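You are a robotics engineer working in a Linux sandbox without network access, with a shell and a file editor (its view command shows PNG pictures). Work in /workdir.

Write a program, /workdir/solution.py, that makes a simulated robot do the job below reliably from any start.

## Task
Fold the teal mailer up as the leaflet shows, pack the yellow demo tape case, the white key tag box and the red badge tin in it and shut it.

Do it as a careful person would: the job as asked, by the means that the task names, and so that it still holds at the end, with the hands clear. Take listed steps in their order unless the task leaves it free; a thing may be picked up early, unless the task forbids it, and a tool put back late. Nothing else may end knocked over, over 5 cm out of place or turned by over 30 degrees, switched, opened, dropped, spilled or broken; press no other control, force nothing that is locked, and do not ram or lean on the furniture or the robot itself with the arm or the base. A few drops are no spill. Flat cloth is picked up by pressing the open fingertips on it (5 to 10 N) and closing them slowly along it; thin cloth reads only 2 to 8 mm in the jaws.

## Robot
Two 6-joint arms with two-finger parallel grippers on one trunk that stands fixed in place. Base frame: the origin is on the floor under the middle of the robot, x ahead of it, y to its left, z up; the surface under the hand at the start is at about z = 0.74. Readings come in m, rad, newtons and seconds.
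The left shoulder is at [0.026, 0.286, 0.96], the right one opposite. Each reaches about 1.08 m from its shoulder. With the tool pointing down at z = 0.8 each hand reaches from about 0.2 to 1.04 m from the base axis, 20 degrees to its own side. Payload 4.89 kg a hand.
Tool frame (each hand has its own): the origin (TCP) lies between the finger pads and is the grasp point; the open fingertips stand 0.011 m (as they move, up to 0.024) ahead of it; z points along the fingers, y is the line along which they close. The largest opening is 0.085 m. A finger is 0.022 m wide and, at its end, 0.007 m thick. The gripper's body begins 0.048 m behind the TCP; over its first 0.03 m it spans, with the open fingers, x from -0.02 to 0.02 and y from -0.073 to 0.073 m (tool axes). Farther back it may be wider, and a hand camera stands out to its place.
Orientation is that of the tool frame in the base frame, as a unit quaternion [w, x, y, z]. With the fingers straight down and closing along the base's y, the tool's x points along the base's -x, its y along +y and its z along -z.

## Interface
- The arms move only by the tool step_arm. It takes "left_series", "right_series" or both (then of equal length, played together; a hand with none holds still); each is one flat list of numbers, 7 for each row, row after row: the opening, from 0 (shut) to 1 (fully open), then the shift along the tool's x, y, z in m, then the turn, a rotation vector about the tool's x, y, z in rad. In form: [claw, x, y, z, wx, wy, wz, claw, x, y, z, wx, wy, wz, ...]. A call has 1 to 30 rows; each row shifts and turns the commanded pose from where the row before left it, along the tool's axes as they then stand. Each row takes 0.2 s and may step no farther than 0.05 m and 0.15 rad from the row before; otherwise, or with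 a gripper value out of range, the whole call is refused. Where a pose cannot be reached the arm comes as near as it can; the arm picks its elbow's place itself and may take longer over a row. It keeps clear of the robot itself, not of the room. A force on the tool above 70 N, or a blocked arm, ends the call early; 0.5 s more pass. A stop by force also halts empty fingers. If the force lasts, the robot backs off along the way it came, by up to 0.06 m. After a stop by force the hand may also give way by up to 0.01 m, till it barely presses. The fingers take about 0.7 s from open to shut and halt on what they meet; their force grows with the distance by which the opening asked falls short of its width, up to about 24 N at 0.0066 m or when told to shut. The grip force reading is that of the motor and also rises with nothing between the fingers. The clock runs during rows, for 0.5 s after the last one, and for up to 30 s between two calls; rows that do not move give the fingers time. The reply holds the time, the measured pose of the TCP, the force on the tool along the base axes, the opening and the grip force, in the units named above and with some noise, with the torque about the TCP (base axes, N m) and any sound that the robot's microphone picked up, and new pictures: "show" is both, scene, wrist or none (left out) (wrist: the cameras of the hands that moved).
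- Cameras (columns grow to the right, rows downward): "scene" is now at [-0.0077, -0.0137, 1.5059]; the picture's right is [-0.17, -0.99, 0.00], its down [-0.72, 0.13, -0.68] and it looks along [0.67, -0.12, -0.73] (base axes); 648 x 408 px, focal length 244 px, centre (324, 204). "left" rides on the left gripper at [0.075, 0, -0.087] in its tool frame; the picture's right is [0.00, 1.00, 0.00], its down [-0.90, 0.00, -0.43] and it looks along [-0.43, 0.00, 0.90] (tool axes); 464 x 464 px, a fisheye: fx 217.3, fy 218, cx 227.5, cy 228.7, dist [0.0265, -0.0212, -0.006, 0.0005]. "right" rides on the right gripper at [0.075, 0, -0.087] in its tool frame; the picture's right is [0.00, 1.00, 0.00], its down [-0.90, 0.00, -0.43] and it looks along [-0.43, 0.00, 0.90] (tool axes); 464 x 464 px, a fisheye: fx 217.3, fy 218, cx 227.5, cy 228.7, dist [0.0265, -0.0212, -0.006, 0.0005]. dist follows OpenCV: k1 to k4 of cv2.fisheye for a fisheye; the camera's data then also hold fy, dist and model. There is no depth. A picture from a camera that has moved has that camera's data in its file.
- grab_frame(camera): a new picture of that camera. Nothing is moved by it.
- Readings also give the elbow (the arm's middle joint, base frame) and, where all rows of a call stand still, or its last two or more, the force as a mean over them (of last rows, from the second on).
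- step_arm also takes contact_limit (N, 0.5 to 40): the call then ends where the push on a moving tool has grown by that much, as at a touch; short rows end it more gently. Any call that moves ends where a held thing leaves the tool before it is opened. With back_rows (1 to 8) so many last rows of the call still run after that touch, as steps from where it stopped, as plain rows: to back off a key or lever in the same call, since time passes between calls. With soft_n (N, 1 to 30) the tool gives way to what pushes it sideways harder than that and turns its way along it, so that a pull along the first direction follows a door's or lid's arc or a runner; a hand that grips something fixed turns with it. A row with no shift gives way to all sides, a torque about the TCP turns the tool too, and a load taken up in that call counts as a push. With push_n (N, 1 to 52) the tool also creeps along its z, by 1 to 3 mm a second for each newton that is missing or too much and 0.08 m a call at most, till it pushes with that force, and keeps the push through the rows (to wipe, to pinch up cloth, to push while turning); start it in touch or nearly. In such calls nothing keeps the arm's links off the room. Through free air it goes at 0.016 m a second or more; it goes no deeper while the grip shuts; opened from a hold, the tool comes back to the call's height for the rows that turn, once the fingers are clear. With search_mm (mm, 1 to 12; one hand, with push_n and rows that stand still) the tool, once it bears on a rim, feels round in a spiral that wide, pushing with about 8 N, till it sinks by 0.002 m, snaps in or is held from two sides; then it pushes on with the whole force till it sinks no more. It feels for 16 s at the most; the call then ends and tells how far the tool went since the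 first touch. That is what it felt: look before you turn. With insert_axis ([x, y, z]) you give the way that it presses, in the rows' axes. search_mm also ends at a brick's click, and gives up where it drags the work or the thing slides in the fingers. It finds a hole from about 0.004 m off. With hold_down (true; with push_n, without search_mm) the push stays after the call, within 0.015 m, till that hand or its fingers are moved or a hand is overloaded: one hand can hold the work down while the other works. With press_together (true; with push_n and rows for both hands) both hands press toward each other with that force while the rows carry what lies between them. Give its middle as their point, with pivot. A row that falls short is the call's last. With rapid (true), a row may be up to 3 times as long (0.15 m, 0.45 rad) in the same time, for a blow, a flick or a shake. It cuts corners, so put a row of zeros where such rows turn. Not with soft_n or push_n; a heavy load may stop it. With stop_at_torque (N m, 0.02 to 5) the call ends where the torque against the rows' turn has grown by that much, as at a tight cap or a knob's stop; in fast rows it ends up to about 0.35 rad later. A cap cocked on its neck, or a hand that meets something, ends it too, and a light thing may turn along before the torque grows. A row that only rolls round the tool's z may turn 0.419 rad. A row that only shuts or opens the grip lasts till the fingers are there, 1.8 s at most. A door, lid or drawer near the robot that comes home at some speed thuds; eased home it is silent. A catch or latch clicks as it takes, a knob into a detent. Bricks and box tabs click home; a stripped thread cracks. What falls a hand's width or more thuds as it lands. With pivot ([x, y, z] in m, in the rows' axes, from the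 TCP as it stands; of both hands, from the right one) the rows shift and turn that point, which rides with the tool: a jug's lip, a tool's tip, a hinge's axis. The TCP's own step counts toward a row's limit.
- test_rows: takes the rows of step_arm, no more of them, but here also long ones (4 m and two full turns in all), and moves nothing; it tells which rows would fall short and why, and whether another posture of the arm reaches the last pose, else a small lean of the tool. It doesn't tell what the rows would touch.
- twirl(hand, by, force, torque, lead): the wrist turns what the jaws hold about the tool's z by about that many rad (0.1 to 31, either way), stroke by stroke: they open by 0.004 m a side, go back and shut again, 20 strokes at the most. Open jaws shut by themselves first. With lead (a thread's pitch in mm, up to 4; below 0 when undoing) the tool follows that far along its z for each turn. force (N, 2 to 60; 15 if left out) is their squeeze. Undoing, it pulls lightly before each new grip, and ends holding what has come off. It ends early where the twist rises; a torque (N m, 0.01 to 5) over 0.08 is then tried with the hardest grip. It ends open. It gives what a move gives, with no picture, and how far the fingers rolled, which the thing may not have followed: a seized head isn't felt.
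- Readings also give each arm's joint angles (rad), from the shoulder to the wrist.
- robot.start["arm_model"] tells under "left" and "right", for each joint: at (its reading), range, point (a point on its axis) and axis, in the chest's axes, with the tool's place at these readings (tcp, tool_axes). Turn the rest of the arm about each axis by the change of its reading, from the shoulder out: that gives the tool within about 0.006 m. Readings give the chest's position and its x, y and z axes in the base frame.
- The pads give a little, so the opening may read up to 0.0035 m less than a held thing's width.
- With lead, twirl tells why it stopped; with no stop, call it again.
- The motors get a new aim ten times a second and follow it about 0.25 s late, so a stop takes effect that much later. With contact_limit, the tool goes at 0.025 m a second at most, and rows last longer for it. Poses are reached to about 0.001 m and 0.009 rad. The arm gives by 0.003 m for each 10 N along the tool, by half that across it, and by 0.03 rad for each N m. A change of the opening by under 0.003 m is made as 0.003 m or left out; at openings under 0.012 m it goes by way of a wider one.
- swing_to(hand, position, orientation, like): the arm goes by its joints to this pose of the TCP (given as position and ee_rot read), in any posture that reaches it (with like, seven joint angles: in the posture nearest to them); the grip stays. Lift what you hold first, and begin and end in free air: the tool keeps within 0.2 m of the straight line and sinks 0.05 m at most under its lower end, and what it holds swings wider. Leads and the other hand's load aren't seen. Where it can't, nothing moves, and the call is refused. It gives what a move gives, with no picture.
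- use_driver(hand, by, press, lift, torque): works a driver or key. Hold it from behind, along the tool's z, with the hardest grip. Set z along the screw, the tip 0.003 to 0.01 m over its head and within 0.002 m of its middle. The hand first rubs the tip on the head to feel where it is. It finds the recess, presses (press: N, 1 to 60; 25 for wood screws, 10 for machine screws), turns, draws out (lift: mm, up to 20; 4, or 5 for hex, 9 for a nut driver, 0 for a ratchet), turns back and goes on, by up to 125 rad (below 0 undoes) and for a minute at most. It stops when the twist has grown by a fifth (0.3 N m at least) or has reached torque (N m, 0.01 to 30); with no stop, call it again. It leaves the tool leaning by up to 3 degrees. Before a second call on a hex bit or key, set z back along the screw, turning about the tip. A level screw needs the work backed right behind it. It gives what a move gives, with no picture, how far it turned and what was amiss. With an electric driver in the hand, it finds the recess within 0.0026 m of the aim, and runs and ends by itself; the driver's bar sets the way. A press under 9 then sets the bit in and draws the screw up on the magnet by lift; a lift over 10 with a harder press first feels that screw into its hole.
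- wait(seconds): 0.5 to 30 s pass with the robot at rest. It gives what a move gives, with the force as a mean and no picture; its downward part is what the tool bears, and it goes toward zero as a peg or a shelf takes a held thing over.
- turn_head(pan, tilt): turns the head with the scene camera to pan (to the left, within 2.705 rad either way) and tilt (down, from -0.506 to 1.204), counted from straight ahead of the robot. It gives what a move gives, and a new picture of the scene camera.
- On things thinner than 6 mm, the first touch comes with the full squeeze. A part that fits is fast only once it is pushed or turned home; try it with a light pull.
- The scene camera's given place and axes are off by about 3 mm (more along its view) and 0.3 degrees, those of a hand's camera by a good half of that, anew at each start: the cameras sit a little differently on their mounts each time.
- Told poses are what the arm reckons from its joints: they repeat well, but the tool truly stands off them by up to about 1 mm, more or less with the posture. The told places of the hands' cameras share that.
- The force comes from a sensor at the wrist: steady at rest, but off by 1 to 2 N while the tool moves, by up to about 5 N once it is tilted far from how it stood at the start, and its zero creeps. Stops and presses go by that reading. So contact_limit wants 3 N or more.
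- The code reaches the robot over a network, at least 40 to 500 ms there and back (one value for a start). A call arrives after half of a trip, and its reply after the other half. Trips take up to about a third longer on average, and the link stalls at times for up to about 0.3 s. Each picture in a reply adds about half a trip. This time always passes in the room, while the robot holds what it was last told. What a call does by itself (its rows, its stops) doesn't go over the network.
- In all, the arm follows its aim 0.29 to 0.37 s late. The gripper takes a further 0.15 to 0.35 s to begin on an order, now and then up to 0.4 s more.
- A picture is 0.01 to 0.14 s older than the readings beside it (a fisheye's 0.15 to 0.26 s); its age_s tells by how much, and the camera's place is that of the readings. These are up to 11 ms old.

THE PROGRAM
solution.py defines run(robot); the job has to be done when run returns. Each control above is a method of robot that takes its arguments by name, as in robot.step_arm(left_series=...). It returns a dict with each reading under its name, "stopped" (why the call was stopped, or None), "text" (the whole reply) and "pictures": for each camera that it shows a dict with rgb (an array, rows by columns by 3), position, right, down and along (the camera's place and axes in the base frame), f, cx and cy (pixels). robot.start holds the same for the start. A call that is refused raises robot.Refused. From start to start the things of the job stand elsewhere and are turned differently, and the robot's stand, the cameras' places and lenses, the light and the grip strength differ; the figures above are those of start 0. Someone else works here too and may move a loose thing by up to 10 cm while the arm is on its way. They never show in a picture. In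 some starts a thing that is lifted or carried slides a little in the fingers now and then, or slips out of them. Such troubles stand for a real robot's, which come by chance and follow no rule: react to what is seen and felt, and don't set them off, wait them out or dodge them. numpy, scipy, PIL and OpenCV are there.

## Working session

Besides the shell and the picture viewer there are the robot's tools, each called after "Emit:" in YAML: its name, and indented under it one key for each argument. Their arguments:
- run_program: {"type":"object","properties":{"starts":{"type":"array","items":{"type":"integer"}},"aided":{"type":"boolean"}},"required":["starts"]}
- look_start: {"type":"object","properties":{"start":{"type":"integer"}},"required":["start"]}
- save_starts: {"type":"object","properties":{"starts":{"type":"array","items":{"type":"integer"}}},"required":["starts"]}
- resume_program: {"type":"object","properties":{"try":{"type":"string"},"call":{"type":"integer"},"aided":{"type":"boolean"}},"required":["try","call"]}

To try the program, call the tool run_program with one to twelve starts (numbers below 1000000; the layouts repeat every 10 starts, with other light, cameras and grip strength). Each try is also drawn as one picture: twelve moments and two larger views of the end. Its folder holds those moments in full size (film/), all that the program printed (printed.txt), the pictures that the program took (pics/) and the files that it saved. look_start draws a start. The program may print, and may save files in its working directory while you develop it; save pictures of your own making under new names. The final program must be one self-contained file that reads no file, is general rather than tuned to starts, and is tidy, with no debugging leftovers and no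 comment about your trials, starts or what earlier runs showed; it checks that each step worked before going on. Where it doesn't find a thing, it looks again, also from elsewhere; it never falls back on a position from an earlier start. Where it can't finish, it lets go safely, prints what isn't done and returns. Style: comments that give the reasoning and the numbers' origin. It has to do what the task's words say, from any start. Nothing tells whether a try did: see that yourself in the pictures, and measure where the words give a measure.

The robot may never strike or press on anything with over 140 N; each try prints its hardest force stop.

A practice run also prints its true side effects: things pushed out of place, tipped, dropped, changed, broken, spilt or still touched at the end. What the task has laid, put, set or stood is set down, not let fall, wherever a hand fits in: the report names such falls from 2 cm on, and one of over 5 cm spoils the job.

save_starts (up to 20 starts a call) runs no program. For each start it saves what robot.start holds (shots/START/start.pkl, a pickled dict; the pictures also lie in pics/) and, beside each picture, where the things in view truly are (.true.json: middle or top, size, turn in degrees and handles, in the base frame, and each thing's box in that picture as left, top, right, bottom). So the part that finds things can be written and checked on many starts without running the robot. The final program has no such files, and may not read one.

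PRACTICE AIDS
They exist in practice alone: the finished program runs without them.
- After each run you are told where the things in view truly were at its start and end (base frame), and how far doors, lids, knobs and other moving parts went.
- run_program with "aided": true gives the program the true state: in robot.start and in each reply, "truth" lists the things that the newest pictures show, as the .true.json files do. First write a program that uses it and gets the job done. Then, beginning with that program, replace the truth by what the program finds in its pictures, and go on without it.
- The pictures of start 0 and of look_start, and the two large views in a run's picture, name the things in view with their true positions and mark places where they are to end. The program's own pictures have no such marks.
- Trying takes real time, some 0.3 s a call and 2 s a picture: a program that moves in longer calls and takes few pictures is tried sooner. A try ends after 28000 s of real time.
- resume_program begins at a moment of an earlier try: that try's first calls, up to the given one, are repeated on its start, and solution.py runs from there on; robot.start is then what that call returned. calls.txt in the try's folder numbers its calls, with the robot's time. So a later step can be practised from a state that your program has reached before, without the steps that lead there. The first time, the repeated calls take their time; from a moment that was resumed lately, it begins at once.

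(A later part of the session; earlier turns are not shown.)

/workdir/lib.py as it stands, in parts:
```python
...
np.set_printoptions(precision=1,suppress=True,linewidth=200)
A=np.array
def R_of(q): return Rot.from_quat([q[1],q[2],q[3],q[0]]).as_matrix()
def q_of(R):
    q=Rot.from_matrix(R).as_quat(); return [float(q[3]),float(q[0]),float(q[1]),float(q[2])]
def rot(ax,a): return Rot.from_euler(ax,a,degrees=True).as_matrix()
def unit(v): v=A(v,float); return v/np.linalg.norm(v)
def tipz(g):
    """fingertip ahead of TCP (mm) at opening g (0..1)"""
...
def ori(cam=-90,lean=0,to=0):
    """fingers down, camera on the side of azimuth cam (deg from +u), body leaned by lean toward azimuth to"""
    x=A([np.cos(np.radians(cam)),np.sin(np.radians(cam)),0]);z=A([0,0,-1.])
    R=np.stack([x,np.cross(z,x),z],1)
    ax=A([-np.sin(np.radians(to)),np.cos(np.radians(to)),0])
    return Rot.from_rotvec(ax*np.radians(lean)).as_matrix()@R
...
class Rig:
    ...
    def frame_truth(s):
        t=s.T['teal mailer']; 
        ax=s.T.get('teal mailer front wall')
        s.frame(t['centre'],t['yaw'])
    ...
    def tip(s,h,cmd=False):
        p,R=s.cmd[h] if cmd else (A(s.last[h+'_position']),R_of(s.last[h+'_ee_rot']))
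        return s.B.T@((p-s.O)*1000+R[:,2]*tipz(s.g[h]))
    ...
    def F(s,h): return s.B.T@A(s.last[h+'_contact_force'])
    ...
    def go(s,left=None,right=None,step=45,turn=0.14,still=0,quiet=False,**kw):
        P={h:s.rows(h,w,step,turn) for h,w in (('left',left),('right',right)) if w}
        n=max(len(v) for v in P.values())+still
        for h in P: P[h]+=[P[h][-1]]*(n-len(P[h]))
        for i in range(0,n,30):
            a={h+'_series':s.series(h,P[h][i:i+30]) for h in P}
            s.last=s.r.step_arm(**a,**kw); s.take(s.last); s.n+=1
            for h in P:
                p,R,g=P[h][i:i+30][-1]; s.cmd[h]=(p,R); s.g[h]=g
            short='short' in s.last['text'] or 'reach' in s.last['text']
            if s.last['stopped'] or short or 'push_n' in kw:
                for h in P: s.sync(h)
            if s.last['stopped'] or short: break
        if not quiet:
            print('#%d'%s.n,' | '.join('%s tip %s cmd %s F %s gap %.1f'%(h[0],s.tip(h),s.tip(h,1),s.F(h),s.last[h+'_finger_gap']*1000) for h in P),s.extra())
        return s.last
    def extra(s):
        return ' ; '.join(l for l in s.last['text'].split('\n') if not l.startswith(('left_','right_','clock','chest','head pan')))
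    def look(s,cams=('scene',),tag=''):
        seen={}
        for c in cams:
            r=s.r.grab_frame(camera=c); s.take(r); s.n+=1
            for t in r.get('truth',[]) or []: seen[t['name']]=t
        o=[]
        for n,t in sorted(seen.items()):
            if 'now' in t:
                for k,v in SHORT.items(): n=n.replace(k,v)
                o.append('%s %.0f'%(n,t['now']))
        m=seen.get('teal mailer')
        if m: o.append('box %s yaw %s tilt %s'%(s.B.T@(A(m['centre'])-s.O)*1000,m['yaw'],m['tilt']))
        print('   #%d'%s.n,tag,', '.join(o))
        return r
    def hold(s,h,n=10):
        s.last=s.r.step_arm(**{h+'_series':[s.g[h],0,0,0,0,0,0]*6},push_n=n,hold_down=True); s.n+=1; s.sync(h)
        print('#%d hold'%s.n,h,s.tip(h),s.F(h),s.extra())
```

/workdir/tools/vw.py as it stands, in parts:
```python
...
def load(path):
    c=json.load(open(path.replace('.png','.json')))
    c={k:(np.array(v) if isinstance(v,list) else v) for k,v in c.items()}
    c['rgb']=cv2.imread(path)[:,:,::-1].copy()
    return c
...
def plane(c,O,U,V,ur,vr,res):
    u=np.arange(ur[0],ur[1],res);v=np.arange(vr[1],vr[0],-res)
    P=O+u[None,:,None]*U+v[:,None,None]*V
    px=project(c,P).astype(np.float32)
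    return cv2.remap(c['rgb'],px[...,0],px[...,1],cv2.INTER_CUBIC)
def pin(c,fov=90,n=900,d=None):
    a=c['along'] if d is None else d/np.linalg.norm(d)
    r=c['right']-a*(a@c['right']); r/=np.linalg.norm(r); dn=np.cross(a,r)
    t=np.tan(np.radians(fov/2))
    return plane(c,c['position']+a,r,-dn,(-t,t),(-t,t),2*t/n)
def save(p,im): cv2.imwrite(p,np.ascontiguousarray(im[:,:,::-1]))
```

```bash
cd /workdir; cat $(ls -d runs/* | tail -1)/printed.txt
```

```text
#1 r tip [ -0.2 150.  259.2] cmd [ -0. 150. 260.] F [ 0.3  0.  -0.6] gap 0.0 right joints allow a turn about the tool's z of: [3.142, -2.793]
#2 r tip [ 39.4 259.6 200. ] cmd [ 40. 260. 200.] F [1.6 0.  1.1] gap 0.0 right joints allow a turn about the tool's z of: [3.142, -2.967]
   #3  Bwall -0, LBear 0, Lwing 0, lid -0, RBear 0, Rwing 0, Rout -0, Rtop 0, flap -0, box [0. 0. 1.] yaw -77.0 tilt 0
#4 r tip [  0.7 149.9 259.6] cmd [ -0. 150. 260.] F [0.7 0.3 0. ] gap 0.0 right joints allow a turn about the tool's z of: [3.142, -2.793]
#5 r tip [270.6  -0.6  10.9] cmd [270.   0.  10.] F [0.  0.2 0.4] gap 0.0 right joints allow a turn about the tool's z of: [5.061, -0.873]
#6 r tip [270.1  -0.6   0.5] cmd [270.1  -0.6   0.5] F [-0.8 -0.   1.5] gap 0.0 right joints allow a turn about the tool's z of: [5.061, -0.873] ; stopped in row 8 (right hand): the force on the tool changed by as much as was asked; the commanded pose now lies on the row's line, as far along as the tool got
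clock: 12.9
left_position: [0.6078, 0.1402, 1.0253]
left_ee_rot: [0.0, 0.0, 1.0, 0.0]
left_contact_force: [-1.3, 0.4, 0.3]
left_torque: [-0.05, -0.19, 0.0]
left_finger_gap: 0.0851
left_grip_force: 0.0
left_joint angles: [0.253, 0.29, 0.0, 1.539, 1.829, 1.571, 0.253]
left_elbow: [0.1761, 0.3831, 1.3672]
right_position: [0.7302, -0.5174, 0.7647]
right_ee_rot: [-0.001, 0.783, -0.622, -0.001]
right_contact_force: [-0.2, 0.8, 1.5]
right_torque: [-0.07, -0.01, -0.01]
right_finger_gap: 0.0
right_grip_force: 19.4
right_joint angles: [-0.344, 0.724, 0.0, 1.613, 2.335, 1.569, -2.142]
right_elbow: [0.3269, -0.5089, 1.2781]
right joints allow a turn about the tool's z of: [5.061, -0.873]
chest position: [-0.0, -0.0001, 0.96]
chest axes: [[1.0, 0.0, 0.0], [0.0, 1.0, 0.0], [0.0, 0.0, 1.0]]
head pan, tilt: [-0.173, 0.824]
stopped in row 8 (right hand): the force on the tool changed by as much as was asked; the commanded pose now lies on the row's line, as far along as the tool got
#7 r tip [270.2  -0.7   0.5] cmd [270.1  -0.6   0.5] F [-0.3  0.4  0.8] gap 0.0 right joints allow a turn about the tool's z of: [5.061, -0.873]
#8 r tip [269.7   0.7   1.2] cmd [270.   0.   2.] F [-0.2  0.   0.3] gap 0.0 right joints allow a turn about the tool's z of: [5.061, -0.873]
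#9 r tip [269.7   0.7   1.2] cmd [270.   0.   1.] F [-0.2 -0.1  0.5] gap 0.0 right joints allow a turn about the tool's z of: [5.061, -0.873]
#10 r tip [269.7   0.8   0.5] cmd [270.   0.   0.] F [-0.1  0.2  2.5] gap 0.0 right joints allow a turn about the tool's z of: [5.061, -0.873]
#11 r tip [269.7   0.7   0.4] cmd [270.   0.  -1.] F [-0.2 -0.7  5.3] gap 0.0 right joints allow a turn about the tool's z of: [5.061, -0.873]
#12 r tip [269.7   0.7   0.4] cmd [270.   0.  -2.] F [-0.4 -0.5  5.3] gap 0.0 right joints allow a turn about the tool's z of: [5.061, -0.873]
#13 r tip [269.7   0.7   0.4] cmd [270.   0.  -2.] F [-0.2 -0.7  5.5] gap 0.0 right joints allow a turn about the tool's z of: [5.061, -0.873]
#14 r tip [269.7   0.7   0.4] cmd [270.   0.  -2.] F [-0.3 -0.3  5.3] gap 0.0 right joints allow a turn about the tool's z of: [5.061, -0.873]
#15 r tip [269.7   0.7   1.7] cmd [270.   0.   2.] F [ 0.2 -0.1  0.4] gap 0.0 right joints allow a turn about the tool's z of: [5.061, -0.873]
#16 l tip [-39.3  -0.3  10.2] cmd [-40.  -0.  10.] F [-0.6 -0.3  1.2] gap 0.0 left joints allow a turn about the tool's z of: [2.269, -3.665]
#17 l tip [-39.6  -0.4   5.5] cmd [-39.6  -0.4   5.5] F [-0.6 -0.8  1.4] gap 0.0 left joints allow a turn about the tool's z of: [2.269, -3.665] ; stopped in row 4 (left hand): the force on the tool changed by as much as was asked; the commanded pose now lies on the row's line, as far along as the tool got
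#18 hold left [-38.6   0.4   5.2] [-2.1 -2.4 10.4] left joints allow a turn about the tool's z of: [2.269, -3.665]
   #20  Bwall 0, Fwall 0, LBear 0, LFear 0, Lin -0, Lwing 0, Lout 0, Ltop -0, lid -0, RBear 0, RFear -0, Rin -0, Rout -0, Rtop -0, box [1.2 0.7 1. ] yaw -77.0 tilt 0
#21 r tip [258.    0.2   0.5] cmd [258.    0.    0.5] F [ 0.3 -0.1  0.2] gap 0.0 right joints allow a turn about the tool's z of: [5.061, -0.873]
#22 r tip [256.2   0.6   0.4] cmd [256.    0.    0.5] F [1.2 0.1 1.5] gap 0.0 right joints allow a turn about the tool's z of: [5.061, -0.873]
#23 r tip [254.8   0.1   0.7] cmd [255.    0.    0.5] F [0.7 0.4 0.6] gap 0.0 right joints allow a turn about the tool's z of: [5.061, -0.873]
#24 r tip [253.9   0.1   0.6] cmd [254.    0.    0.5] F [1.2 0.  1.9] gap 0.0 right joints allow a turn about the tool's z of: [5.061, -0.873]
#25 r tip [252.9   0.4   0.6] cmd [253.   -0.    0.5] F [ 0.7 -0.2  0.4] gap 0.0 right joints allow a turn about the tool's z of: [5.061, -0.873]
#26 r tip [252.    0.6   0.5] cmd [252.   -0.    0.5] F [1.1 0.5 0.3] gap 0.0 right joints allow a turn about the tool's z of: [5.061, -0.873]
#27 r tip [252.    0.6   0.3] cmd [251.    0.    0.5] F [ 3.3 -0.5  1.2] gap 0.0 right joints allow a turn about the tool's z of: [5.061, -0.873]
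#28 r tip [252.    0.6   1. ] cmd [250.   -0.    0.5] F [6.5 0.7 0.2] gap 0.0 right joints allow a turn about the tool's z of: [5.061, -0.873]
   #29  Bwall 0, Fwall 0, LBear 0, LFear 0, Lin -0, Lwing 0, Lout 0, Ltop -0, lid -0, RBear 0, RFear -0, Rin -0, Rout 0, box [1.2 0.7 1. ] yaw -77.0 tilt 0
#30 r tip [251.8   0.5   6.7] cmd [249.7   0.    6.4] F [ 5.8  0.1 -0.2] gap 0.0 right joints allow a turn about the tool's z of: [5.061, -0.873]
   #31  Bwall 0, Fwall 0, LBear 0, LFear 0, Lin -0, Lwing 0, Lout 0, Ltop -0, lid -0, RBear 0, RFear -0, Rin 1, Rout 2, box [1.2 0.7 1. ] yaw -77.0 tilt 0
#32 r tip [251.6   0.1  12.2] cmd [249.    0.   12.3] F [5.4 0.8 0.1] gap 0.0 right joints allow a turn about the tool's z of: [5.061, -0.873]
   #33  Bwall 0, Fwall 0, LBear 0, LFear 0, Lin -0, Lwing 0, Lout 0, Ltop -0, lid -0, RBear 0, RFear -0, Rin 2, Rout 2, box [1.2 0.7 1. ] yaw -77.0 tilt 0
#34 r tip [248.    0.6  24.7] cmd [245.9   0.   23.8] F [6.5 0.1 0.3] gap 0.0 right joints allow a turn about the tool's z of: [5.061, -0.873]
   #35  Bwall 0, Fwall 0, LBear 0, LFear 0, Lin -0, Lwing 0, Lout 0, Ltop -0, lid 0, RBear 0, RFear -0, Rin 8, Rout 1, box [0.2 1.  1. ] yaw -77.0 tilt 0
#36 r tip [242.7   0.4  35.6] cmd [240.9   0.   34.5] F [ 6.1 -0.1  1. ] gap 0.0 right joints allow a turn about the tool's z of: [5.061, -0.873]
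   #37  Bwall 0, Fwall 0, LBear 0, LFear 0, Lin -0, Lwing 0, Lout 0, Ltop -0, lid 0, RBear 0, RFear -0, Rin 13, Rout 1, box [-0.7  1.2  1. ] yaw -77.0 tilt 0
#38 r tip [269.9   0.1  40. ] cmd [270.   0.  40.] F [-0.4  0.3  0. ] gap 0.0 right joints allow a turn about the tool's z of: [5.061, -0.873]
   #40  Bwall 0, Fwall 0, LBear 0, LFear 0, Lin -0, Lwing 0, Lout 0, Ltop -0, lid -0, RBear 0, RFear -0, Rin -0, Rout 0, box [-0.7  1.2  1. ] yaw -77.0 tilt 0
```

```bash
cd /workdir; ls runs/003_start0/pics | head -12; python3 -c "
import sys; sys.path.insert(0,'tools')
from vw import *
import glob
c=load(sorted(glob.glob('runs/003_start0/pics/*right.png'))[1])
im=pin(c,80,1000,np.array([1.15,-0.247,0.873])-c['position'])
save('pics/leaf.png',im[::-1,::-1])
print(cv2.imread('runs/003_start0/film.png').shape,cv2.imread(glob.glob('runs/003_start0/film/*')[0]).shape)
"
```

```text
000_left.json
000_left.png
000_right.json
000_right.png
000_scene.json
000_scene.png
003_right.json
003_right.png
024_scene.json
024_scene.png
025_left.json
025_left.png
(1000, 1280, 3) (400, 640, 3)
```

View /workdir/pics/leaf.png

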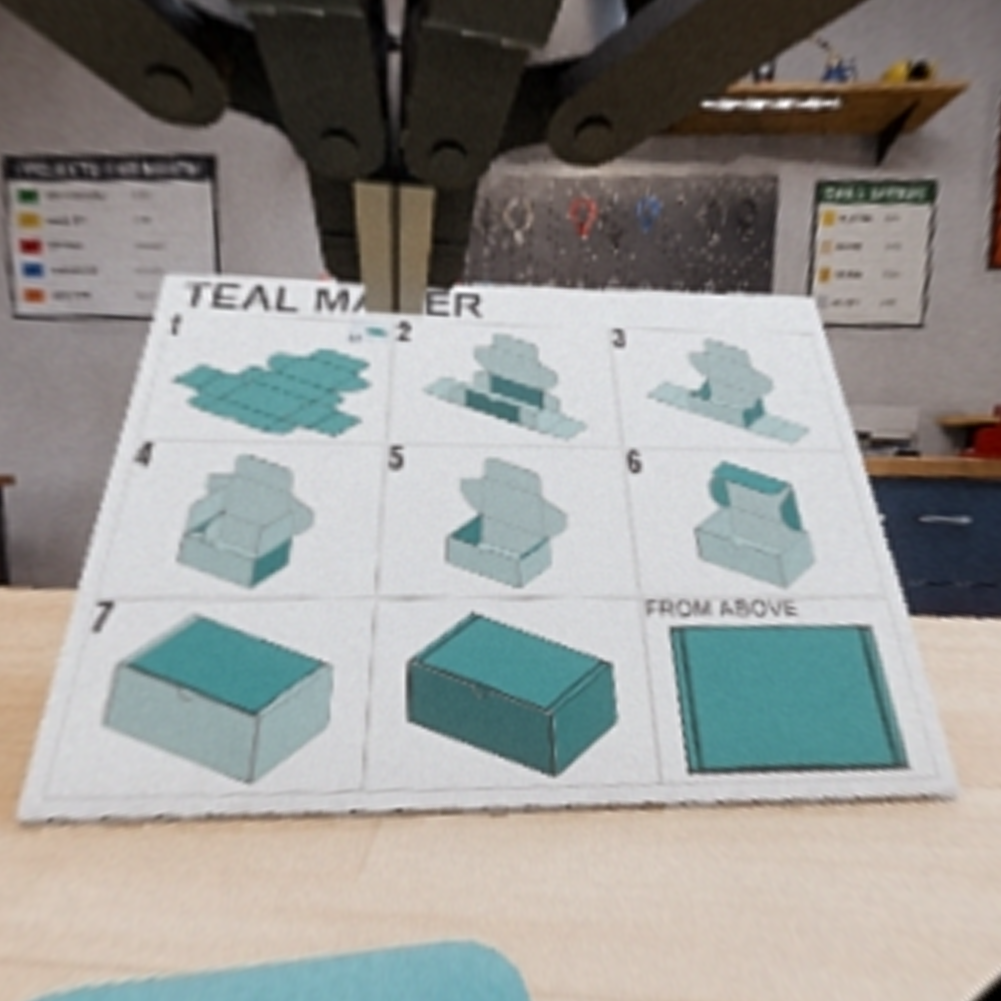

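View /workdir/runs/003_start0/film.png

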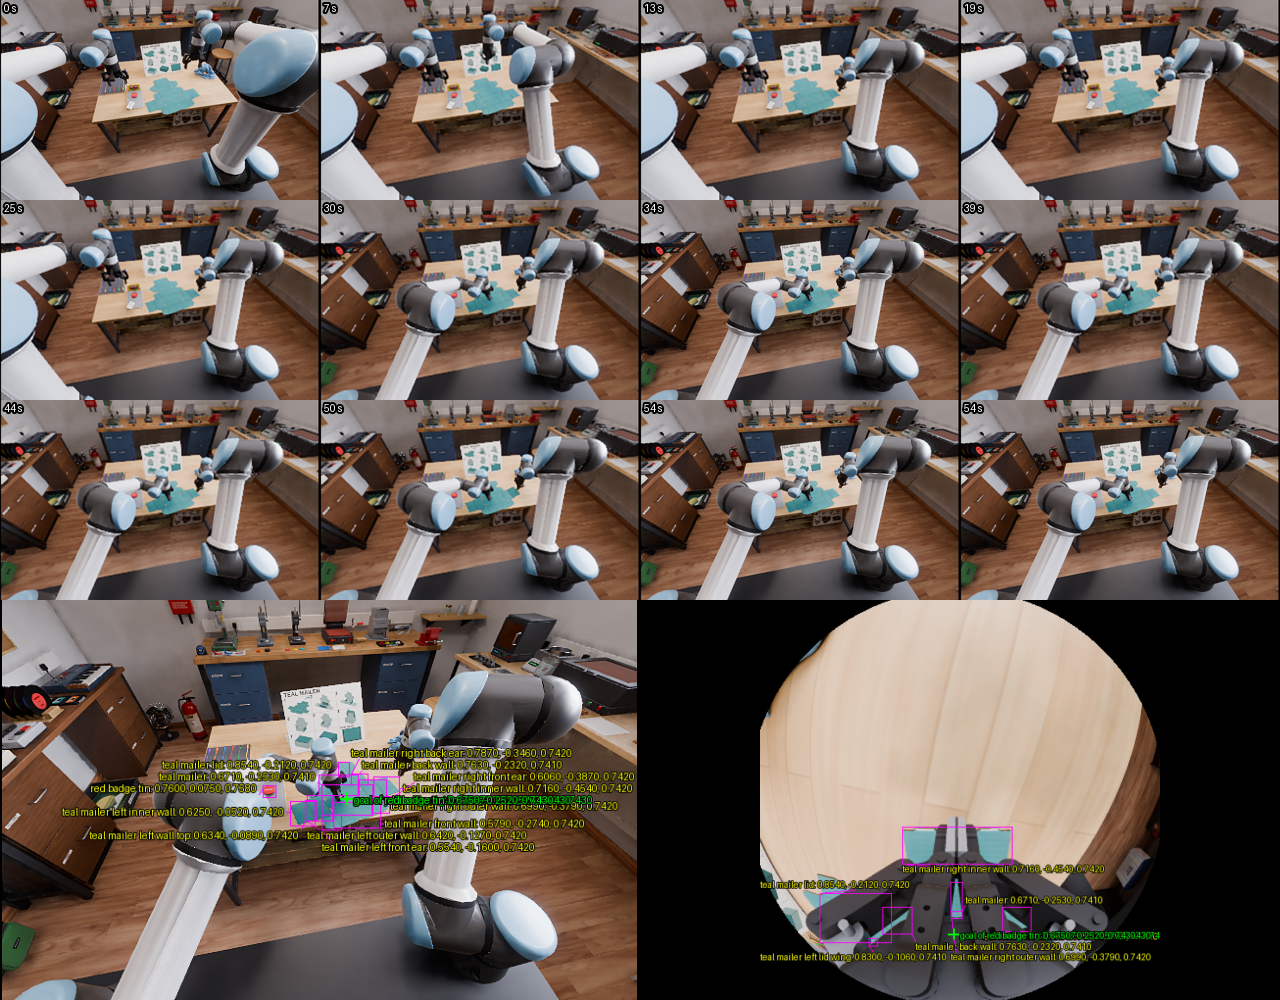

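```bash
cd /workdir; python3 - <<'EOF'
s=open('lib.py').read()
s=s.replace("A=np.array\n","A=np.array\nimport builtins\ndef print(*a):\n    with open('log.txt','a') as f: builtins.print(*a,file=f)\ndef cs(a): return np.cos(np.radians(a))\ndef sn(a): return np.sin(np.radians(a))\n")
s=s.replace("('left_','right_','clock','chest','head pan')))","('left_','right_','clock','chest','head pan','left joints allow','right joints allow')))[:150]")
s=s.replace("'%s tip %s cmd %s F %s gap %.1f'%(h[0],s.tip(h),s.tip(h,1),s.F(h),s.last[h+'_finger_gap']*1000)","'%s %s F %s'%(h[0],s.tip(h),s.F(h))+(' gap %.1f'%(s.last[h+'_finger_gap']*1000) if s.last[h+'_finger_gap']>0.0005 else '')")
s=s.replace("def look(s,cams=('scene',),tag=''):","def look(s,cams=('scene',),tag='',only=None):")
s=s.replace("o.append('%s %.0f'%(n,t['now']))","if (only is None and abs(t['now'])>0.5) or (only and n in only): o.append('%s %.0f'%(n,t['now']))")
open('lib.py','w').write(s)
EOF
cat > solution.py <<'EOF'
import sys; sys.path.insert(0,'/workdir')
from lib import *
def run(robot):
    g=Rig(robot); g.frame_truth()
    Rl=ori(180,25,160); Rr=ori(-90,0,0)
    g.go(left=[((-50,35,200),Rl,0),((-50,35,15),Rl,0)],right=[((45,-150,200),Rr,0),((45,-150,10),Rr,0)])
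    g.go(left=[((-50,35,0),Rl,0)],step=2,contact_limit=3)
    g.hold('left',15)
    U=45
    def lift():
        g.go(right=[((U,-150,10),Rr),((U,-148,0.8),Rr)],step=10)
        g.go(right=[((U,-135,0.8),Rr)],step=1.5,contact_limit=3)
        v0=g.tip('right')[1]; print('edge',v0+11)
        r=-59-(v0+11)-1.5
        g.go(right=[((U,-59-11-r,0.8),Rr)])
        g.go(right=[((U,-59-11-r*cs(a),0.8+r*sn(a)-a/8),Rr) for a in range(5,51,5)],step=5,still=2)
        g.look(only=['Fwall'])
    def push(a):
        if a<=90: p=(U,-59-11-71*cs(a)-1.5,45)
        else: p=(U,-59-11-55*cs(a)-1.5*sn(a),1.5+55*sn(a)-1.5*cs(a))
        return p
    lift()
    for a in (60,75,90):
        g.go(right=[(push(a),Rr)],step=4,still=3); g.look(only=['Fwall'],tag='held')
    g.go(right=[((U,-150,45),Rr)],step=10,still=2); g.look(only=['Fwall'],tag='free')
    for a in (110,130,150):
        g.go(right=[((U,-150,20),Rr),((U,-110,20),Rr),(push(90),Rr)]+[(push(b),Rr) for b in range(100,a+1,10)],step=6,still=3); g.look(only=['Fwall'],tag='held')
        g.go(right=[(push(b),Rr) for b in range(a,89,-10)]+[((U,-150,45),Rr)],step=10,still=2); g.look(only=['Fwall'],tag='free')
    for t in (3,10,30):
        robot.wait(seconds=t); g.look(only=['Fwall'],tag='free +%d'%t)
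EOF
```

```text
(no output)
```

Emit:
run_program:
  starts: [0]
  aided: true

```text
start 0: the program ran to its end; ended at 107 s after 36 calls; force stops 0; side effects: tape mailer is still touched; picture: runs/004_start0/film.png
truly, at the start (base frame, m): teal mailer middle [0.67, -0.254, 0.741], turned -77.0 degrees; yellow demo tape case middle [0.84, 0.075, 0.783], turned -90.0 degrees; teal mailer inside top [0.674, -0.253, 0.743], turned -77.0 degrees; white key tag box middle [0.648, 0.111, 0.757], turned -27.0 degrees; red badge tin middle [0.76, 0.075, 0.758], turned -90.0 degrees; order board middle [0.75, 0.075, 0.744], turned -90.0 degrees; teal mailer right front ear middle [0.605, -0.388, 0.741], turned to -0.0 degrees (shut 90.0, open 0.0); teal mailer right outer wall middle [0.699, -0.38, 0.741], turned to -0.0 degrees (shut 90.0, open 0.0); teal mailer left inner wall middle [0.624, -0.053, 0.741], turned to 0.0 degrees (shut 90.0, open 0.0); teal mailer front wall middle [0.578, -0.275, 0.741], turned to 0.0 degrees (shut 90.0, open 0.0); teal mailer right wall top middle [0.707, -0.418, 0.741], turned to 0.0 degrees (shut 90.0, open 0.0); teal mailer right inner wall middle [0.716, -0.455, 0.741], turned to 0.0 degrees (shut 90.0, open 0.0); teal mailer right back ear middle [0.787, -0.347, 0.741], turned to 0.0 degrees (shut 90.0, open 0.0); teal mailer left wall top middle [0.633, -0.09, 0.741], turned to 0.0 degrees (shut 90.0, open 0.0); teal mailer back wall middle [0.762, -0.233, 0.741], turned to -0.0 degrees (shut 90.0, open 0.0); yellow patch plug middle [0.862, 0.178, 0.754], turned -90.0 degrees
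truly, at the end (base frame, m): teal mailer middle [0.672, -0.257, 0.741], turned -76.0 degrees; yellow demo tape case middle [0.84, 0.075, 0.783], turned -90.0 degrees; teal mailer inside top [0.676, -0.256, 0.743], turned -76.0 degrees; white key tag box middle [0.648, 0.111, 0.757], turned -27.0 degrees; red badge tin middle [0.76, 0.075, 0.758], turned -90.0 degrees; teal mailer left outer wall middle [0.642, -0.132, 0.742], turned to 0.0 degrees (shut 90.0, open 0.0); teal mailer left back ear middle [0.735, -0.122, 0.742], turned to 0.0 degrees (shut 90.0, open 0.0); teal mailer back wall middle [0.764, -0.235, 0.741], turned to 0.0 degrees (shut 90.0, open 0.0); teal mailer front wall middle [0.581, -0.279, 0.742], turned to 0.4 degrees (shut 90.0, open 0.0); teal mailer right front ear middle [0.609, -0.392, 0.742], turned to -0.0 degrees (shut 90.0, open 0.0); teal mailer left wall top middle [0.633, -0.094, 0.742], turned to -0.0 degrees (shut 90.0, open 0.0); teal mailer left front ear middle [0.554, -0.166, 0.742], turned to -0.0 degrees (shut 90.0, open 0.0); teal mailer left inner wall middle [0.624, -0.057, 0.742], turned to -0.0 degrees (shut 90.0, open 0.0); teal mailer left lid wing middle [0.829, -0.108, 0.742], turned to 0.0 degrees (shut 90.0, open 0.0); teal mailer lid middle [0.854, -0.213, 0.742], turned to -0.0 degrees (shut 90.0, open 0.0); teal mailer right back ear middle [0.79, -0.348, 0.742], turned to 0.0 degrees (shut 90.0, open 0.0)
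truly, parts that move: teal mailer right front ear turns from 90 (shut) to 0 (open) degrees: -0 at the start, -0 to -0 on the way, -0 at the end; teal mailer right outer wall turns from 90 (shut) to 0 (open) degrees: -0 at the start, -0 to -0 on the way, -0 at the end; teal mailer left inner wall turns from 90 (shut) to 0 (open) degrees: 0 at the start, 0 to 0 on the way, -0 at the end; teal mailer front wall turns from 90 (shut) to 0 (open) degrees: 0 at the start, 0 to 0.5 on the way, 0.4 at the end; teal mailer right wall top turns from 90 (shut) to 0 (open) degrees: 0 at the start, 0 to 0 on the way, -0 at the end; teal mailer right inner wall turns from 90 (shut) to 0 (open) degrees: 0 at the start, 0 to 0 on the way, 0 at the end; teal mailer right back ear turns from 90 (shut) to 0 (open) degrees: 0 at the start, 0 to 0 on the way, 0 at the end; teal mailer left wall top turns from 90 (shut) to 0 (open) degrees: 0 at the start, 0 to 0 on the way, -0 at the end
```

```bash
cd /workdir; cat $(ls -d runs/* | tail -1)/log.txt
```

```text
#1 l [-50.5  34.6  15.4] F [-0.1 -0.5  2.1] | r [  44.9 -149.7   10.6] F [0.1 0.2 0.2] 
#2 l [-50.4  34.6   7.4] F [0.1 0.2 2.7] stopped in row 7 (left hand): the force on the tool changed by as much as was asked; the commanded pose now lies on the row's line, as far along as th
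#3 hold left [-47.8  35.    6.7] [-4.1 -0.4 15.2] 
#4 r [  44.8 -147.8    1.7] F [0.2 0.1 0.5] 
#5 r [  45.  -140.9    1.5] F [-0.1  0.   0.1] stopped in row 8 (right hand): the force on the tool changed by as much as was asked; the commanded pose now lies on the row's line, as far along as t
edge -129.89144055639093
#6 r [  45.  -140.7    0.6] F [ 1.5 -3.5  0.1] 
#7 r [  45.  -114.8   47.8] F [-0.6 -0.3 -0.7] 
   #8  Fwall 0, box [3.4 1.3 1. ] yaw -76.0 tilt 0
#9 r [  44.9 -107.5   45.2] F [-0.4 -0.2  0.3] 
   #10 held Fwall 0, box [3.4 1.3 1. ] yaw -76.0 tilt 0
#11 r [ 44.7 -90.6  45. ] F [-0.1 -0.3  0.1] 
   #12 held Fwall 0, box [3.4 1.3 1. ] yaw -76.0 tilt 0
#13 r [ 44.5 -72.4  44.7] F [-0.1 -0.2 -0.2] 
   #14 held Fwall 0, box [3.4 1.3 1. ] yaw -76.0 tilt 0
#15 r [  45.1 -150.4   44.3] F [0.3 0.4 0.1] 
   #16 free Fwall 0, box [3.4 1.3 1. ] yaw -76.0 tilt 0
#17 r [ 44.5 -53.2  53.5] F [-0.2 -0.3  0.1] 
   #18 held Fwall 0, box [3.4 1.3 1. ] yaw -76.0 tilt 0
#19 r [  45.2 -150.3   44.6] F [-0.2  0.9  0.1] 
   #20 free Fwall 0, box [3.4 1.3 1. ] yaw -76.0 tilt 0
#22 r [ 44.6 -35.9  43.8] F [-0.  -0.2  0.3] 
   #23 held Fwall 0, box [3.4 1.3 1. ] yaw -76.0 tilt 0
#24 r [  44.7 -149.9   44.5] F [0.1 0.4 0. ] 
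   #25 free Fwall 0, box [3.4 1.3 1. ] yaw -76.0 tilt 0
#27 r [ 44.6 -23.6  29. ] F [-0.1  0.  -0.1] 
   #28 held Fwall 0, box [3.4 1.3 1. ] yaw -76.0 tilt 0
#29 r [  44.3 -150.1   43.6] F [-0.2  0.8 -0.3] 
   #30 free Fwall 0, box [3.4 1.3 1. ] yaw -76.0 tilt 0
   #31 free +3 Fwall 0, box [3.4 1.3 1. ] yaw -76.0 tilt 0
   #32 free +10 Fwall 0, box [3.4 1.3 1. ] yaw -76.0 tilt 0
   #33 free +30 Fwall 0, box [3.4 1.3 1. ] yaw -76.0 tilt 0
```

```bash
cd /workdir; cat >> lib.py <<'EOF'
    def press(s,h,p,R,g=0,depth=4.5,above=14):
        s.go(**{h:[((p[0],p[1],above),R,g)]},quiet=True)
        s.go(**{h:[((p[0],p[1],0),R,g)]},step=2,contact_limit=3,quiet=True)
        z=s.tip(h)[2]
        s.go(**{h:[((p[0],p[1],z-depth),R,g)]},step=2,still=2)
EOF
cat > solution.py <<'EOF'
import sys; sys.path.insert(0,'/workdir')
from lib import *
def run(robot):
    g=Rig(robot); g.frame_truth()
    Rl=ori(90,25,110); Rr=ori(-90,0,0)
    U=30
    g.go(left=[((0,30,200),Rl,0.8),((0,30,20),Rl,0.8)],right=[((U,-150,200),Rr,0),((U,-150,10),Rr,0)])
    Rl=ori(90,25,90)
    g.press('left',(10,30),Rl,0.8,6)
    def lift():
        g.go(right=[((U,-150,10),Rr),((U,-148,0.8),Rr)],step=10)
        g.go(right=[((U,-135,0.8),Rr)],step=1.5,contact_limit=3)
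        v0=g.tip('right')[1]; print('edge',v0+11)
        r=-59-(v0+11)-3
        g.go(right=[((U,-59-11-r,0.8),Rr)],still=2)
        for a in (2,4,8,12,20,30,40,50):
            g.go(right=[((U,-59-11-r*cs(a),0.8+r*sn(a)),Rr)],step=5,still=2)
            if a in (4,12,30,50): g.look(only=['Fwall'])
    def push(a):
        if a<=90: p=(U,-59-11-71*cs(a)-1.5,45)
        else: p=(U,-59-11-55*cs(a)-1.5*sn(a),1.5+55*sn(a)-1.5*cs(a))
        return p
    lift()
    if g.T['teal mailer front wall']['now']<20: return
    for a in (60,75,90):
        g.go(right=[(push(a),Rr)],step=4,still=3); g.look(only=['Fwall'],tag='held')
    g.go(right=[((U,-150,45),Rr)],step=10,still=2); g.look(only=['Fwall'],tag='free')
    for a in (110,130,150):
        g.go(right=[((U,-150,20),Rr),((U,-110,20),Rr),(push(90),Rr)]+[(push(b),Rr) for b in range(100,a+1,10)],step=6,still=3); g.look(only=['Fwall'],tag='held')
        g.go(right=[(push(b),Rr) for b in range(a,89,-10)]+[((U,-150,45),Rr)],step=10,still=2); g.look(only=['Fwall'],tag='free')
    for t in (3,10,30):
        robot.wait(seconds=t); g.look(only=['Fwall'],tag='free +%d'%t)
EOF
```

```text
(no output)
```

Emit:
run_program:
  starts: [0]
  aided: true

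```text
start 0: the program ran to its end; ended at 26 s after 19 calls; force stops 0; side effects: none; picture: runs/005_start0/film.png
truly, at the start (base frame, m): teal mailer middle [0.67, -0.254, 0.741], turned -77.0 degrees; yellow demo tape case middle [0.84, 0.075, 0.783], turned -90.0 degrees; teal mailer inside top [0.674, -0.253, 0.743], turned -77.0 degrees; white key tag box middle [0.648, 0.111, 0.757], turned -27.0 degrees; red badge tin middle [0.76, 0.075, 0.758], turned -90.0 degrees; order board middle [0.75, 0.075, 0.744], turned -90.0 degrees; teal mailer right front ear middle [0.605, -0.388, 0.741], turned to -0.0 degrees (shut 90.0, open 0.0); teal mailer right outer wall middle [0.699, -0.38, 0.741], turned to -0.0 degrees (shut 90.0, open 0.0); teal mailer left inner wall middle [0.624, -0.053, 0.741], turned to 0.0 degrees (shut 90.0, open 0.0); teal mailer front wall middle [0.578, -0.275, 0.741], turned to 0.0 degrees (shut 90.0, open 0.0); teal mailer right wall top middle [0.707, -0.418, 0.741], turned to 0.0 degrees (shut 90.0, open 0.0); teal mailer right inner wall middle [0.716, -0.455, 0.741], turned to 0.0 degrees (shut 90.0, open 0.0); teal mailer right back ear middle [0.787, -0.347, 0.741], turned to 0.0 degrees (shut 90.0, open 0.0); teal mailer left wall top middle [0.633, -0.09, 0.741], turned to 0.0 degrees (shut 90.0, open 0.0); teal mailer back wall middle [0.762, -0.233, 0.741], turned to -0.0 degrees (shut 90.0, open 0.0); yellow patch plug middle [0.862, 0.178, 0.754], turned -90.0 degrees
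truly, at the end (base frame, m): teal mailer middle [0.678, -0.252, 0.742], turned -77.0 degrees; yellow demo tape case middle [0.84, 0.075, 0.783], turned -90.0 degrees; teal mailer inside top [0.682, -0.251, 0.743], turned -77.0 degrees; white key tag box middle [0.648, 0.111, 0.757], turned -27.0 degrees; red badge tin middle [0.76, 0.075, 0.758], turned -90.0 degrees; teal mailer front wall middle [0.586, -0.274, 0.742], turned to -0.1 degrees (shut 90.0, open 0.0); teal mailer right front ear middle [0.614, -0.387, 0.742], turned to 0.0 degrees (shut 90.0, open 0.0); teal mailer left front ear middle [0.56, -0.16, 0.742], turned to -0.0 degrees (shut 90.0, open 0.0); teal mailer right outer wall middle [0.707, -0.378, 0.742], turned to 0.0 degrees (shut 90.0, open 0.0); teal mailer right wall top middle [0.716, -0.416, 0.742], turned to -0.0 degrees (shut 90.0, open 0.0); teal mailer left outer wall middle [0.648, -0.127, 0.742], turned to -0.0 degrees (shut 90.0, open 0.0); teal mailer back wall middle [0.77, -0.231, 0.741], turned to 0.0 degrees (shut 90.0, open 0.0); teal mailer left back ear middle [0.742, -0.118, 0.742], turned to 0.0 degrees (shut 90.0, open 0.0); teal mailer right inner wall middle [0.725, -0.453, 0.742], turned to -0.0 degrees (shut 90.0, open 0.0); teal mailer left wall top middle [0.639, -0.089, 0.742], turned to -0.0 degrees (shut 90.0, open 0.0); teal mailer right back ear middle [0.795, -0.344, 0.742], turned to 0.0 degrees (shut 90.0, open 0.0)
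truly, parts that move: teal mailer right front ear turns from 90 (shut) to 0 (open) degrees: -0 at the start, -0 to -0 on the way, 0 at the end; teal mailer right outer wall turns from 90 (shut) to 0 (open) degrees: -0 at the start, -0 to -0 on the way, 0 at the end; teal mailer left inner wall turns from 90 (shut) to 0 (open) degrees: 0 at the start, 0 to 0 on the way, 0 at the end; teal mailer front wall turns from 90 (shut) to 0 (open) degrees: 0 at the start, -0.1 to 0 on the way, -0.1 at the end; teal mailer right wall top turns from 90 (shut) to 0 (open) degrees: 0 at the start, 0 to 0 on the way, -0 at the end; teal mailer right inner wall turns from 90 (shut) to 0 (open) degrees: 0 at the start, 0 to 0 on the way, -0 at the end; teal mailer right back ear turns from 90 (shut) to 0 (open) degrees: 0 at the start, 0 to 0 on the way, 0 at the end; teal mailer left wall top turns from 90 (shut) to 0 (open) degrees: 0 at the start, 0 to 0 on the way, -0 at the end
```

```bash
cd /workdir; cat $(ls -d runs/* | tail -1)/log.txt
```

```text
#1 l [-47.2  27.9 206.5] F [-0.3 -0.3  1. ] gap 68.3 | r [  29.7 -150.1    9.8] F [0.3 0.4 0. ] left hand out of reach, approached as far as the arm can: row 19 (row 19: joint 3 at its end (1 is at the shoulder); short by 0.011 m and 0.07 rad)
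#4 l [-41.7  24.7 179. ] F [0.3 0.  1.3] gap 68.3 left hand out of reach, approached as far as the arm can: row 2 (row 2: joint 3 at its end (1 is at the shoulder); short by 0.004 m and 0.017 rad)
#5 r [  30.6 -147.9    1.4] F [-0.9 -0.3  0.2] 
#6 r [  30.4 -135.6    1.1] F [-0.3 -0.4  0. ] 
edge -124.57574585012324
#7 r [  30.3 -133.3    0.9] F [ 0.  -0.4  0.2] 
#8 r [  30.  -133.3    3. ] F [-0.1  0.  -0.1] 
#9 r [  30.3 -133.2    5.1] F [-0.1  0.2 -0.2] 
   #10  Fwall -0, box [-0.1  8.2  2. ] yaw -77.0 tilt 0
#11 r [  30.4 -132.5   10.2] F [-0.  -0.1 -0.7] 
#12 r [  30.8 -131.5   14.2] F [ 0.1 -0.2 -0.3] 
   #13  Fwall -0, box [-0.1  8.2  2. ] yaw -77.0 tilt 0
#14 r [  30.1 -128.7   22.4] F [ 0.  -0.3 -0.4] 
#15 r [  30.1 -125.    32.4] F [ 0.2 -0.4  0.1] 
   #16  Fwall -0, box [-0.1  8.2  2. ] yaw -77.0 tilt 0
#17 r [  30.  -118.1   41. ] F [ 0.1 -0.3  0.1] 
#18 r [  29.9 -111.3   49.1] F [ 0.  -0.3 -0.5] 
   #19  Fwall -0, box [-0.1  8.2  2. ] yaw -77.0 tilt 0
```

```bash
cd /workdir; sed -i 's/Rl=ori(90,25,110)/Rl=ori(90,20,110)/; s/Rl=ori(90,25,90)/Rl=ori(90,20,90)/' solution.py
cat > tools/tables.py <<'EOF'
import sys; sys.path.insert(0,'/workdir/tools')
from vw import *
tiles=[]
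for s in range(10):
    c=load(f'/workdir/shots/{s}/pics/000_scene.png')
    ur=(-0.7,1.0);vr=(0.3,1.5);res=0.0036
    im=plane(c,np.array([0,0,0.74]),np.array([0,-1.,0]),np.array([1.,0,0]),ur,vr,res).copy()
    for x in np.arange(0.4,1.5,0.1):
        y=int((vr[1]-x)/res); cv2.line(im,(0,y),(im.shape[1],y),(255,0,0) if abs(x-0.5)<.01 or abs(x-1)<.01 else (120,120,120),1); cv2.putText(im,'%.1f'%x,(0,y),0,0.35,(255,255,0))
    for u in (-0.5,0,0.5):
        x=int((u-ur[0])/res); cv2.line(im,(x,0),(x,400),(255,0,0),1)
    cv2.putText(im,str(s),(30,25),0,0.8,(255,255,0),2)
    tiles.append(im)
tiles+=[tiles[0]*0]*2
save('/workdir/pics/tables.png',np.vstack([np.hstack(tiles[i:i+3]) for i in range(0,12,3)]))
EOF
python3 tools/tables.py
```

```text
(no output)
```

View /workdir/pics/tables.png

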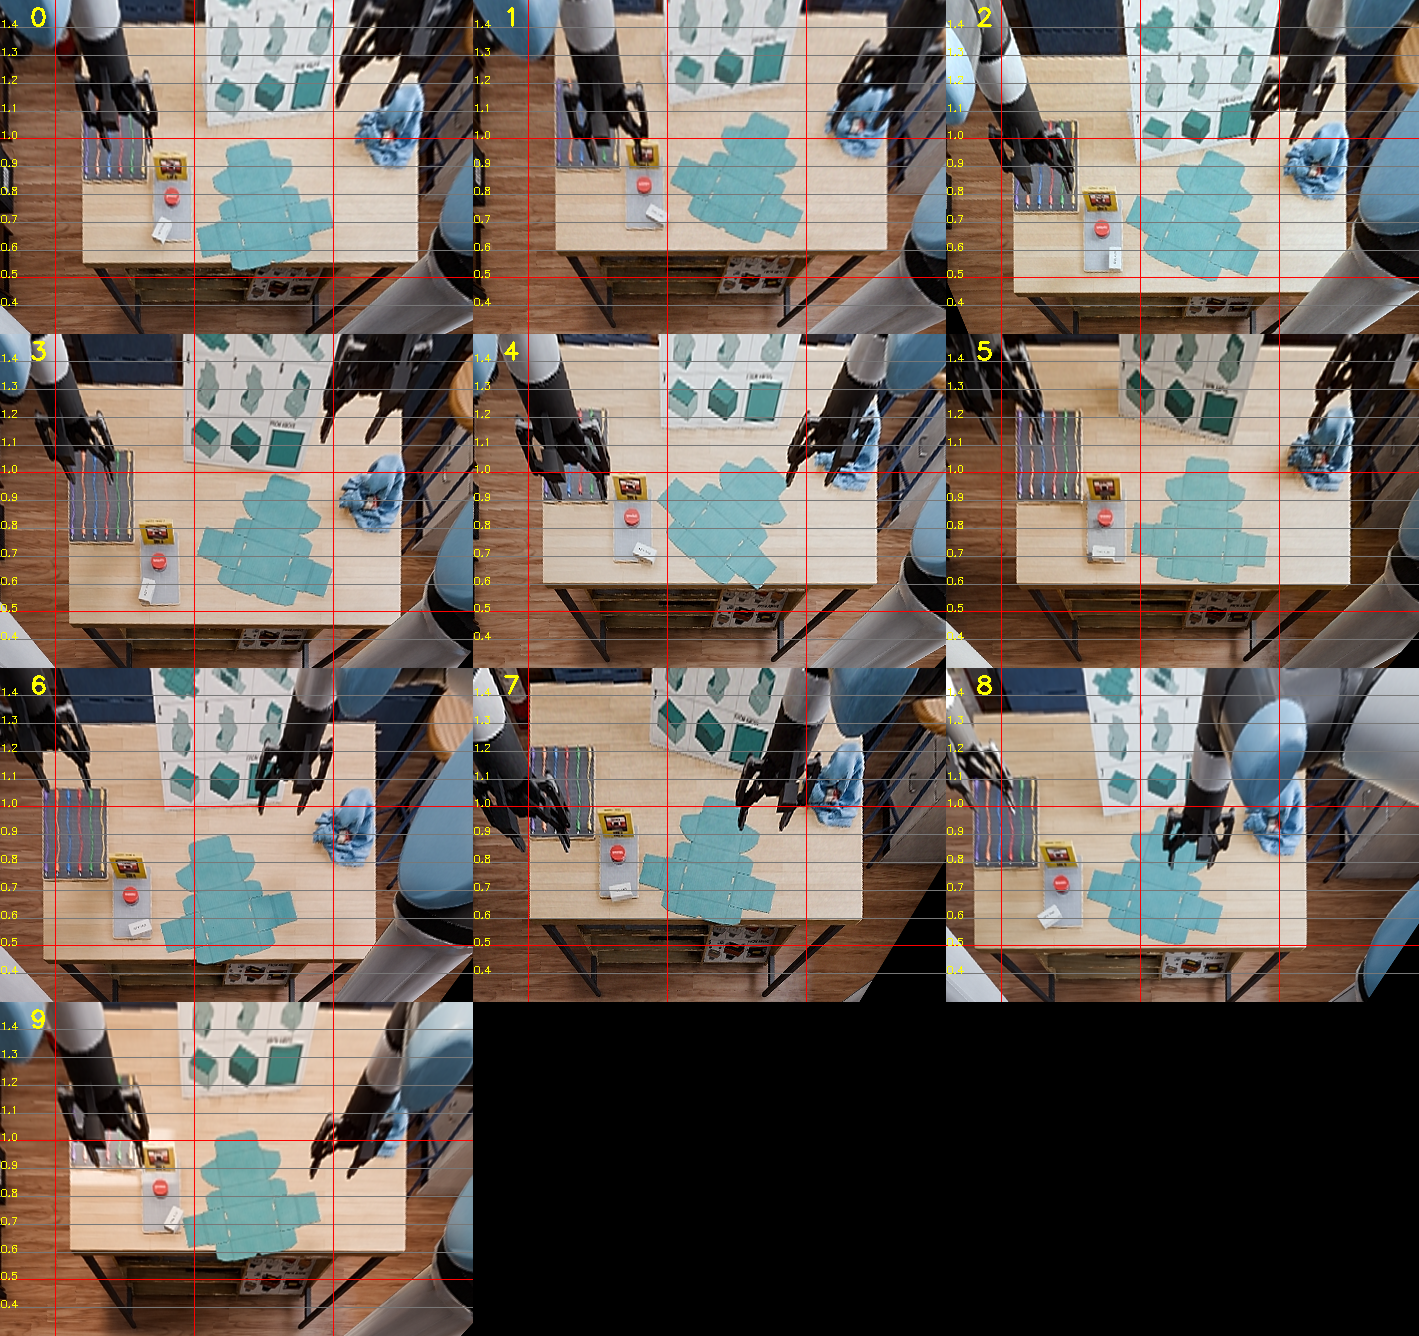

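Emit:
run_program:
  starts: [8]
  aided: true

```text
start 8: the program ran to its end; ended at 28 s after 19 calls; force stops 0; side effects: none; picture: runs/006_start8/film.png
truly, at the start (base frame, m): teal mailer middle [0.663, -0.054, 0.741], turned -106.0 degrees; yellow demo tape case middle [0.79, 0.275, 0.783], turned -90.0 degrees; teal mailer inside top [0.667, -0.055, 0.743], turned -106.0 degrees; white key tag box middle [0.599, 0.318, 0.757], turned -57.0 degrees; red badge tin middle [0.71, 0.275, 0.758], turned -90.0 degrees; teal mailer right front ear middle [0.541, -0.139, 0.741], turned to -0.0 degrees (shut 90.0, open 0.0); yellow patch plug middle [0.812, 0.378, 0.754], turned -90.0 degrees; order board middle [0.7, 0.275, 0.744], turned -90.0 degrees; green patch plug middle [0.812, 0.418, 0.754], turned -90.0 degrees; red patch plug middle [0.812, 0.458, 0.754], turned -90.0 degrees; teal mailer right outer wall middle [0.627, -0.178, 0.741], turned to -0.0 degrees (shut 90.0, open 0.0); teal mailer front wall middle [0.573, -0.027, 0.741], turned to 0.0 degrees (shut 90.0, open 0.0); teal mailer right wall top middle [0.617, -0.215, 0.741], turned to 0.0 degrees (shut 90.0, open 0.0); blue patch plug middle [0.812, 0.498, 0.754], turned -90.0 degrees; teal mailer right inner wall middle [0.606, -0.252, 0.741], turned to 0.0 degrees (shut 90.0, open 0.0); orange patch plug middle [0.812, 0.538, 0.754], turned -90.0 degrees
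truly, at the end (base frame, m): teal mailer middle [0.671, -0.056, 0.742], turned -106.0 degrees; yellow demo tape case middle [0.79, 0.275, 0.783], turned -90.0 degrees; teal mailer inside top [0.675, -0.057, 0.743], turned -106.0 degrees; white key tag box middle [0.599, 0.318, 0.757], turned -57.0 degrees; red badge tin middle [0.71, 0.275, 0.758], turned -90.0 degrees; teal mailer front wall middle [0.581, -0.03, 0.742], turned to -0.0 degrees (shut 90.0, open 0.0); teal mailer right front ear middle [0.55, -0.143, 0.742], turned to 0.0 degrees (shut 90.0, open 0.0); teal mailer left front ear middle [0.613, 0.081, 0.742], turned to 0.0 degrees (shut 90.0, open 0.0); teal mailer right outer wall middle [0.636, -0.18, 0.742], turned to -0.0 degrees (shut 90.0, open 0.0); teal mailer back wall middle [0.762, -0.081, 0.741], turned to 0.0 degrees (shut 90.0, open 0.0); teal mailer right wall top middle [0.626, -0.217, 0.742], turned to -0.0 degrees (shut 90.0, open 0.0); teal mailer left outer wall middle [0.706, 0.069, 0.742], turned to 0.0 degrees (shut 90.0, open 0.0); teal mailer left back ear middle [0.792, 0.031, 0.742], turned to 0.0 degrees (shut 90.0, open 0.0); teal mailer right inner wall middle [0.616, -0.254, 0.742], turned to -0.0 degrees (shut 90.0, open 0.0); teal mailer left wall top middle [0.716, 0.106, 0.742], turned to -0.0 degrees (shut 90.0, open 0.0); teal mailer right back ear middle [0.73, -0.193, 0.742], turned to 0.0 degrees (shut 90.0, open 0.0)
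truly, parts that move: teal mailer right front ear turns from 90 (shut) to 0 (open) degrees: -0 at the start, -0 to -0 on the way, 0 at the end; teal mailer right outer wall turns from 90 (shut) to 0 (open) degrees: -0 at the start, -0 to -0 on the way, -0 at the end; teal mailer front wall turns from 90 (shut) to 0 (open) degrees: 0 at the start, 0 to 0 on the way, -0 at the end; teal mailer right wall top turns from 90 (shut) to 0 (open) degrees: 0 at the start, 0 to 0 on the way, -0 at the end; teal mailer right inner wall turns from 90 (shut) to 0 (open) degrees: 0 at the start, 0 to 0 on the way, -0 at the end; teal mailer left front ear turns from 90 (shut) to 0 (open) degrees: -0 at the start, -0 to -0 on the way, 0 at the end; teal mailer left outer wall turns from 90 (shut) to 0 (open) degrees: -0 at the start, -0 to -0 on the way, 0 at the end; teal mailer back wall turns from 90 (shut) to 0 (open) degrees: -0 at the start, -0 to -0 on the way, 0 at the end
```

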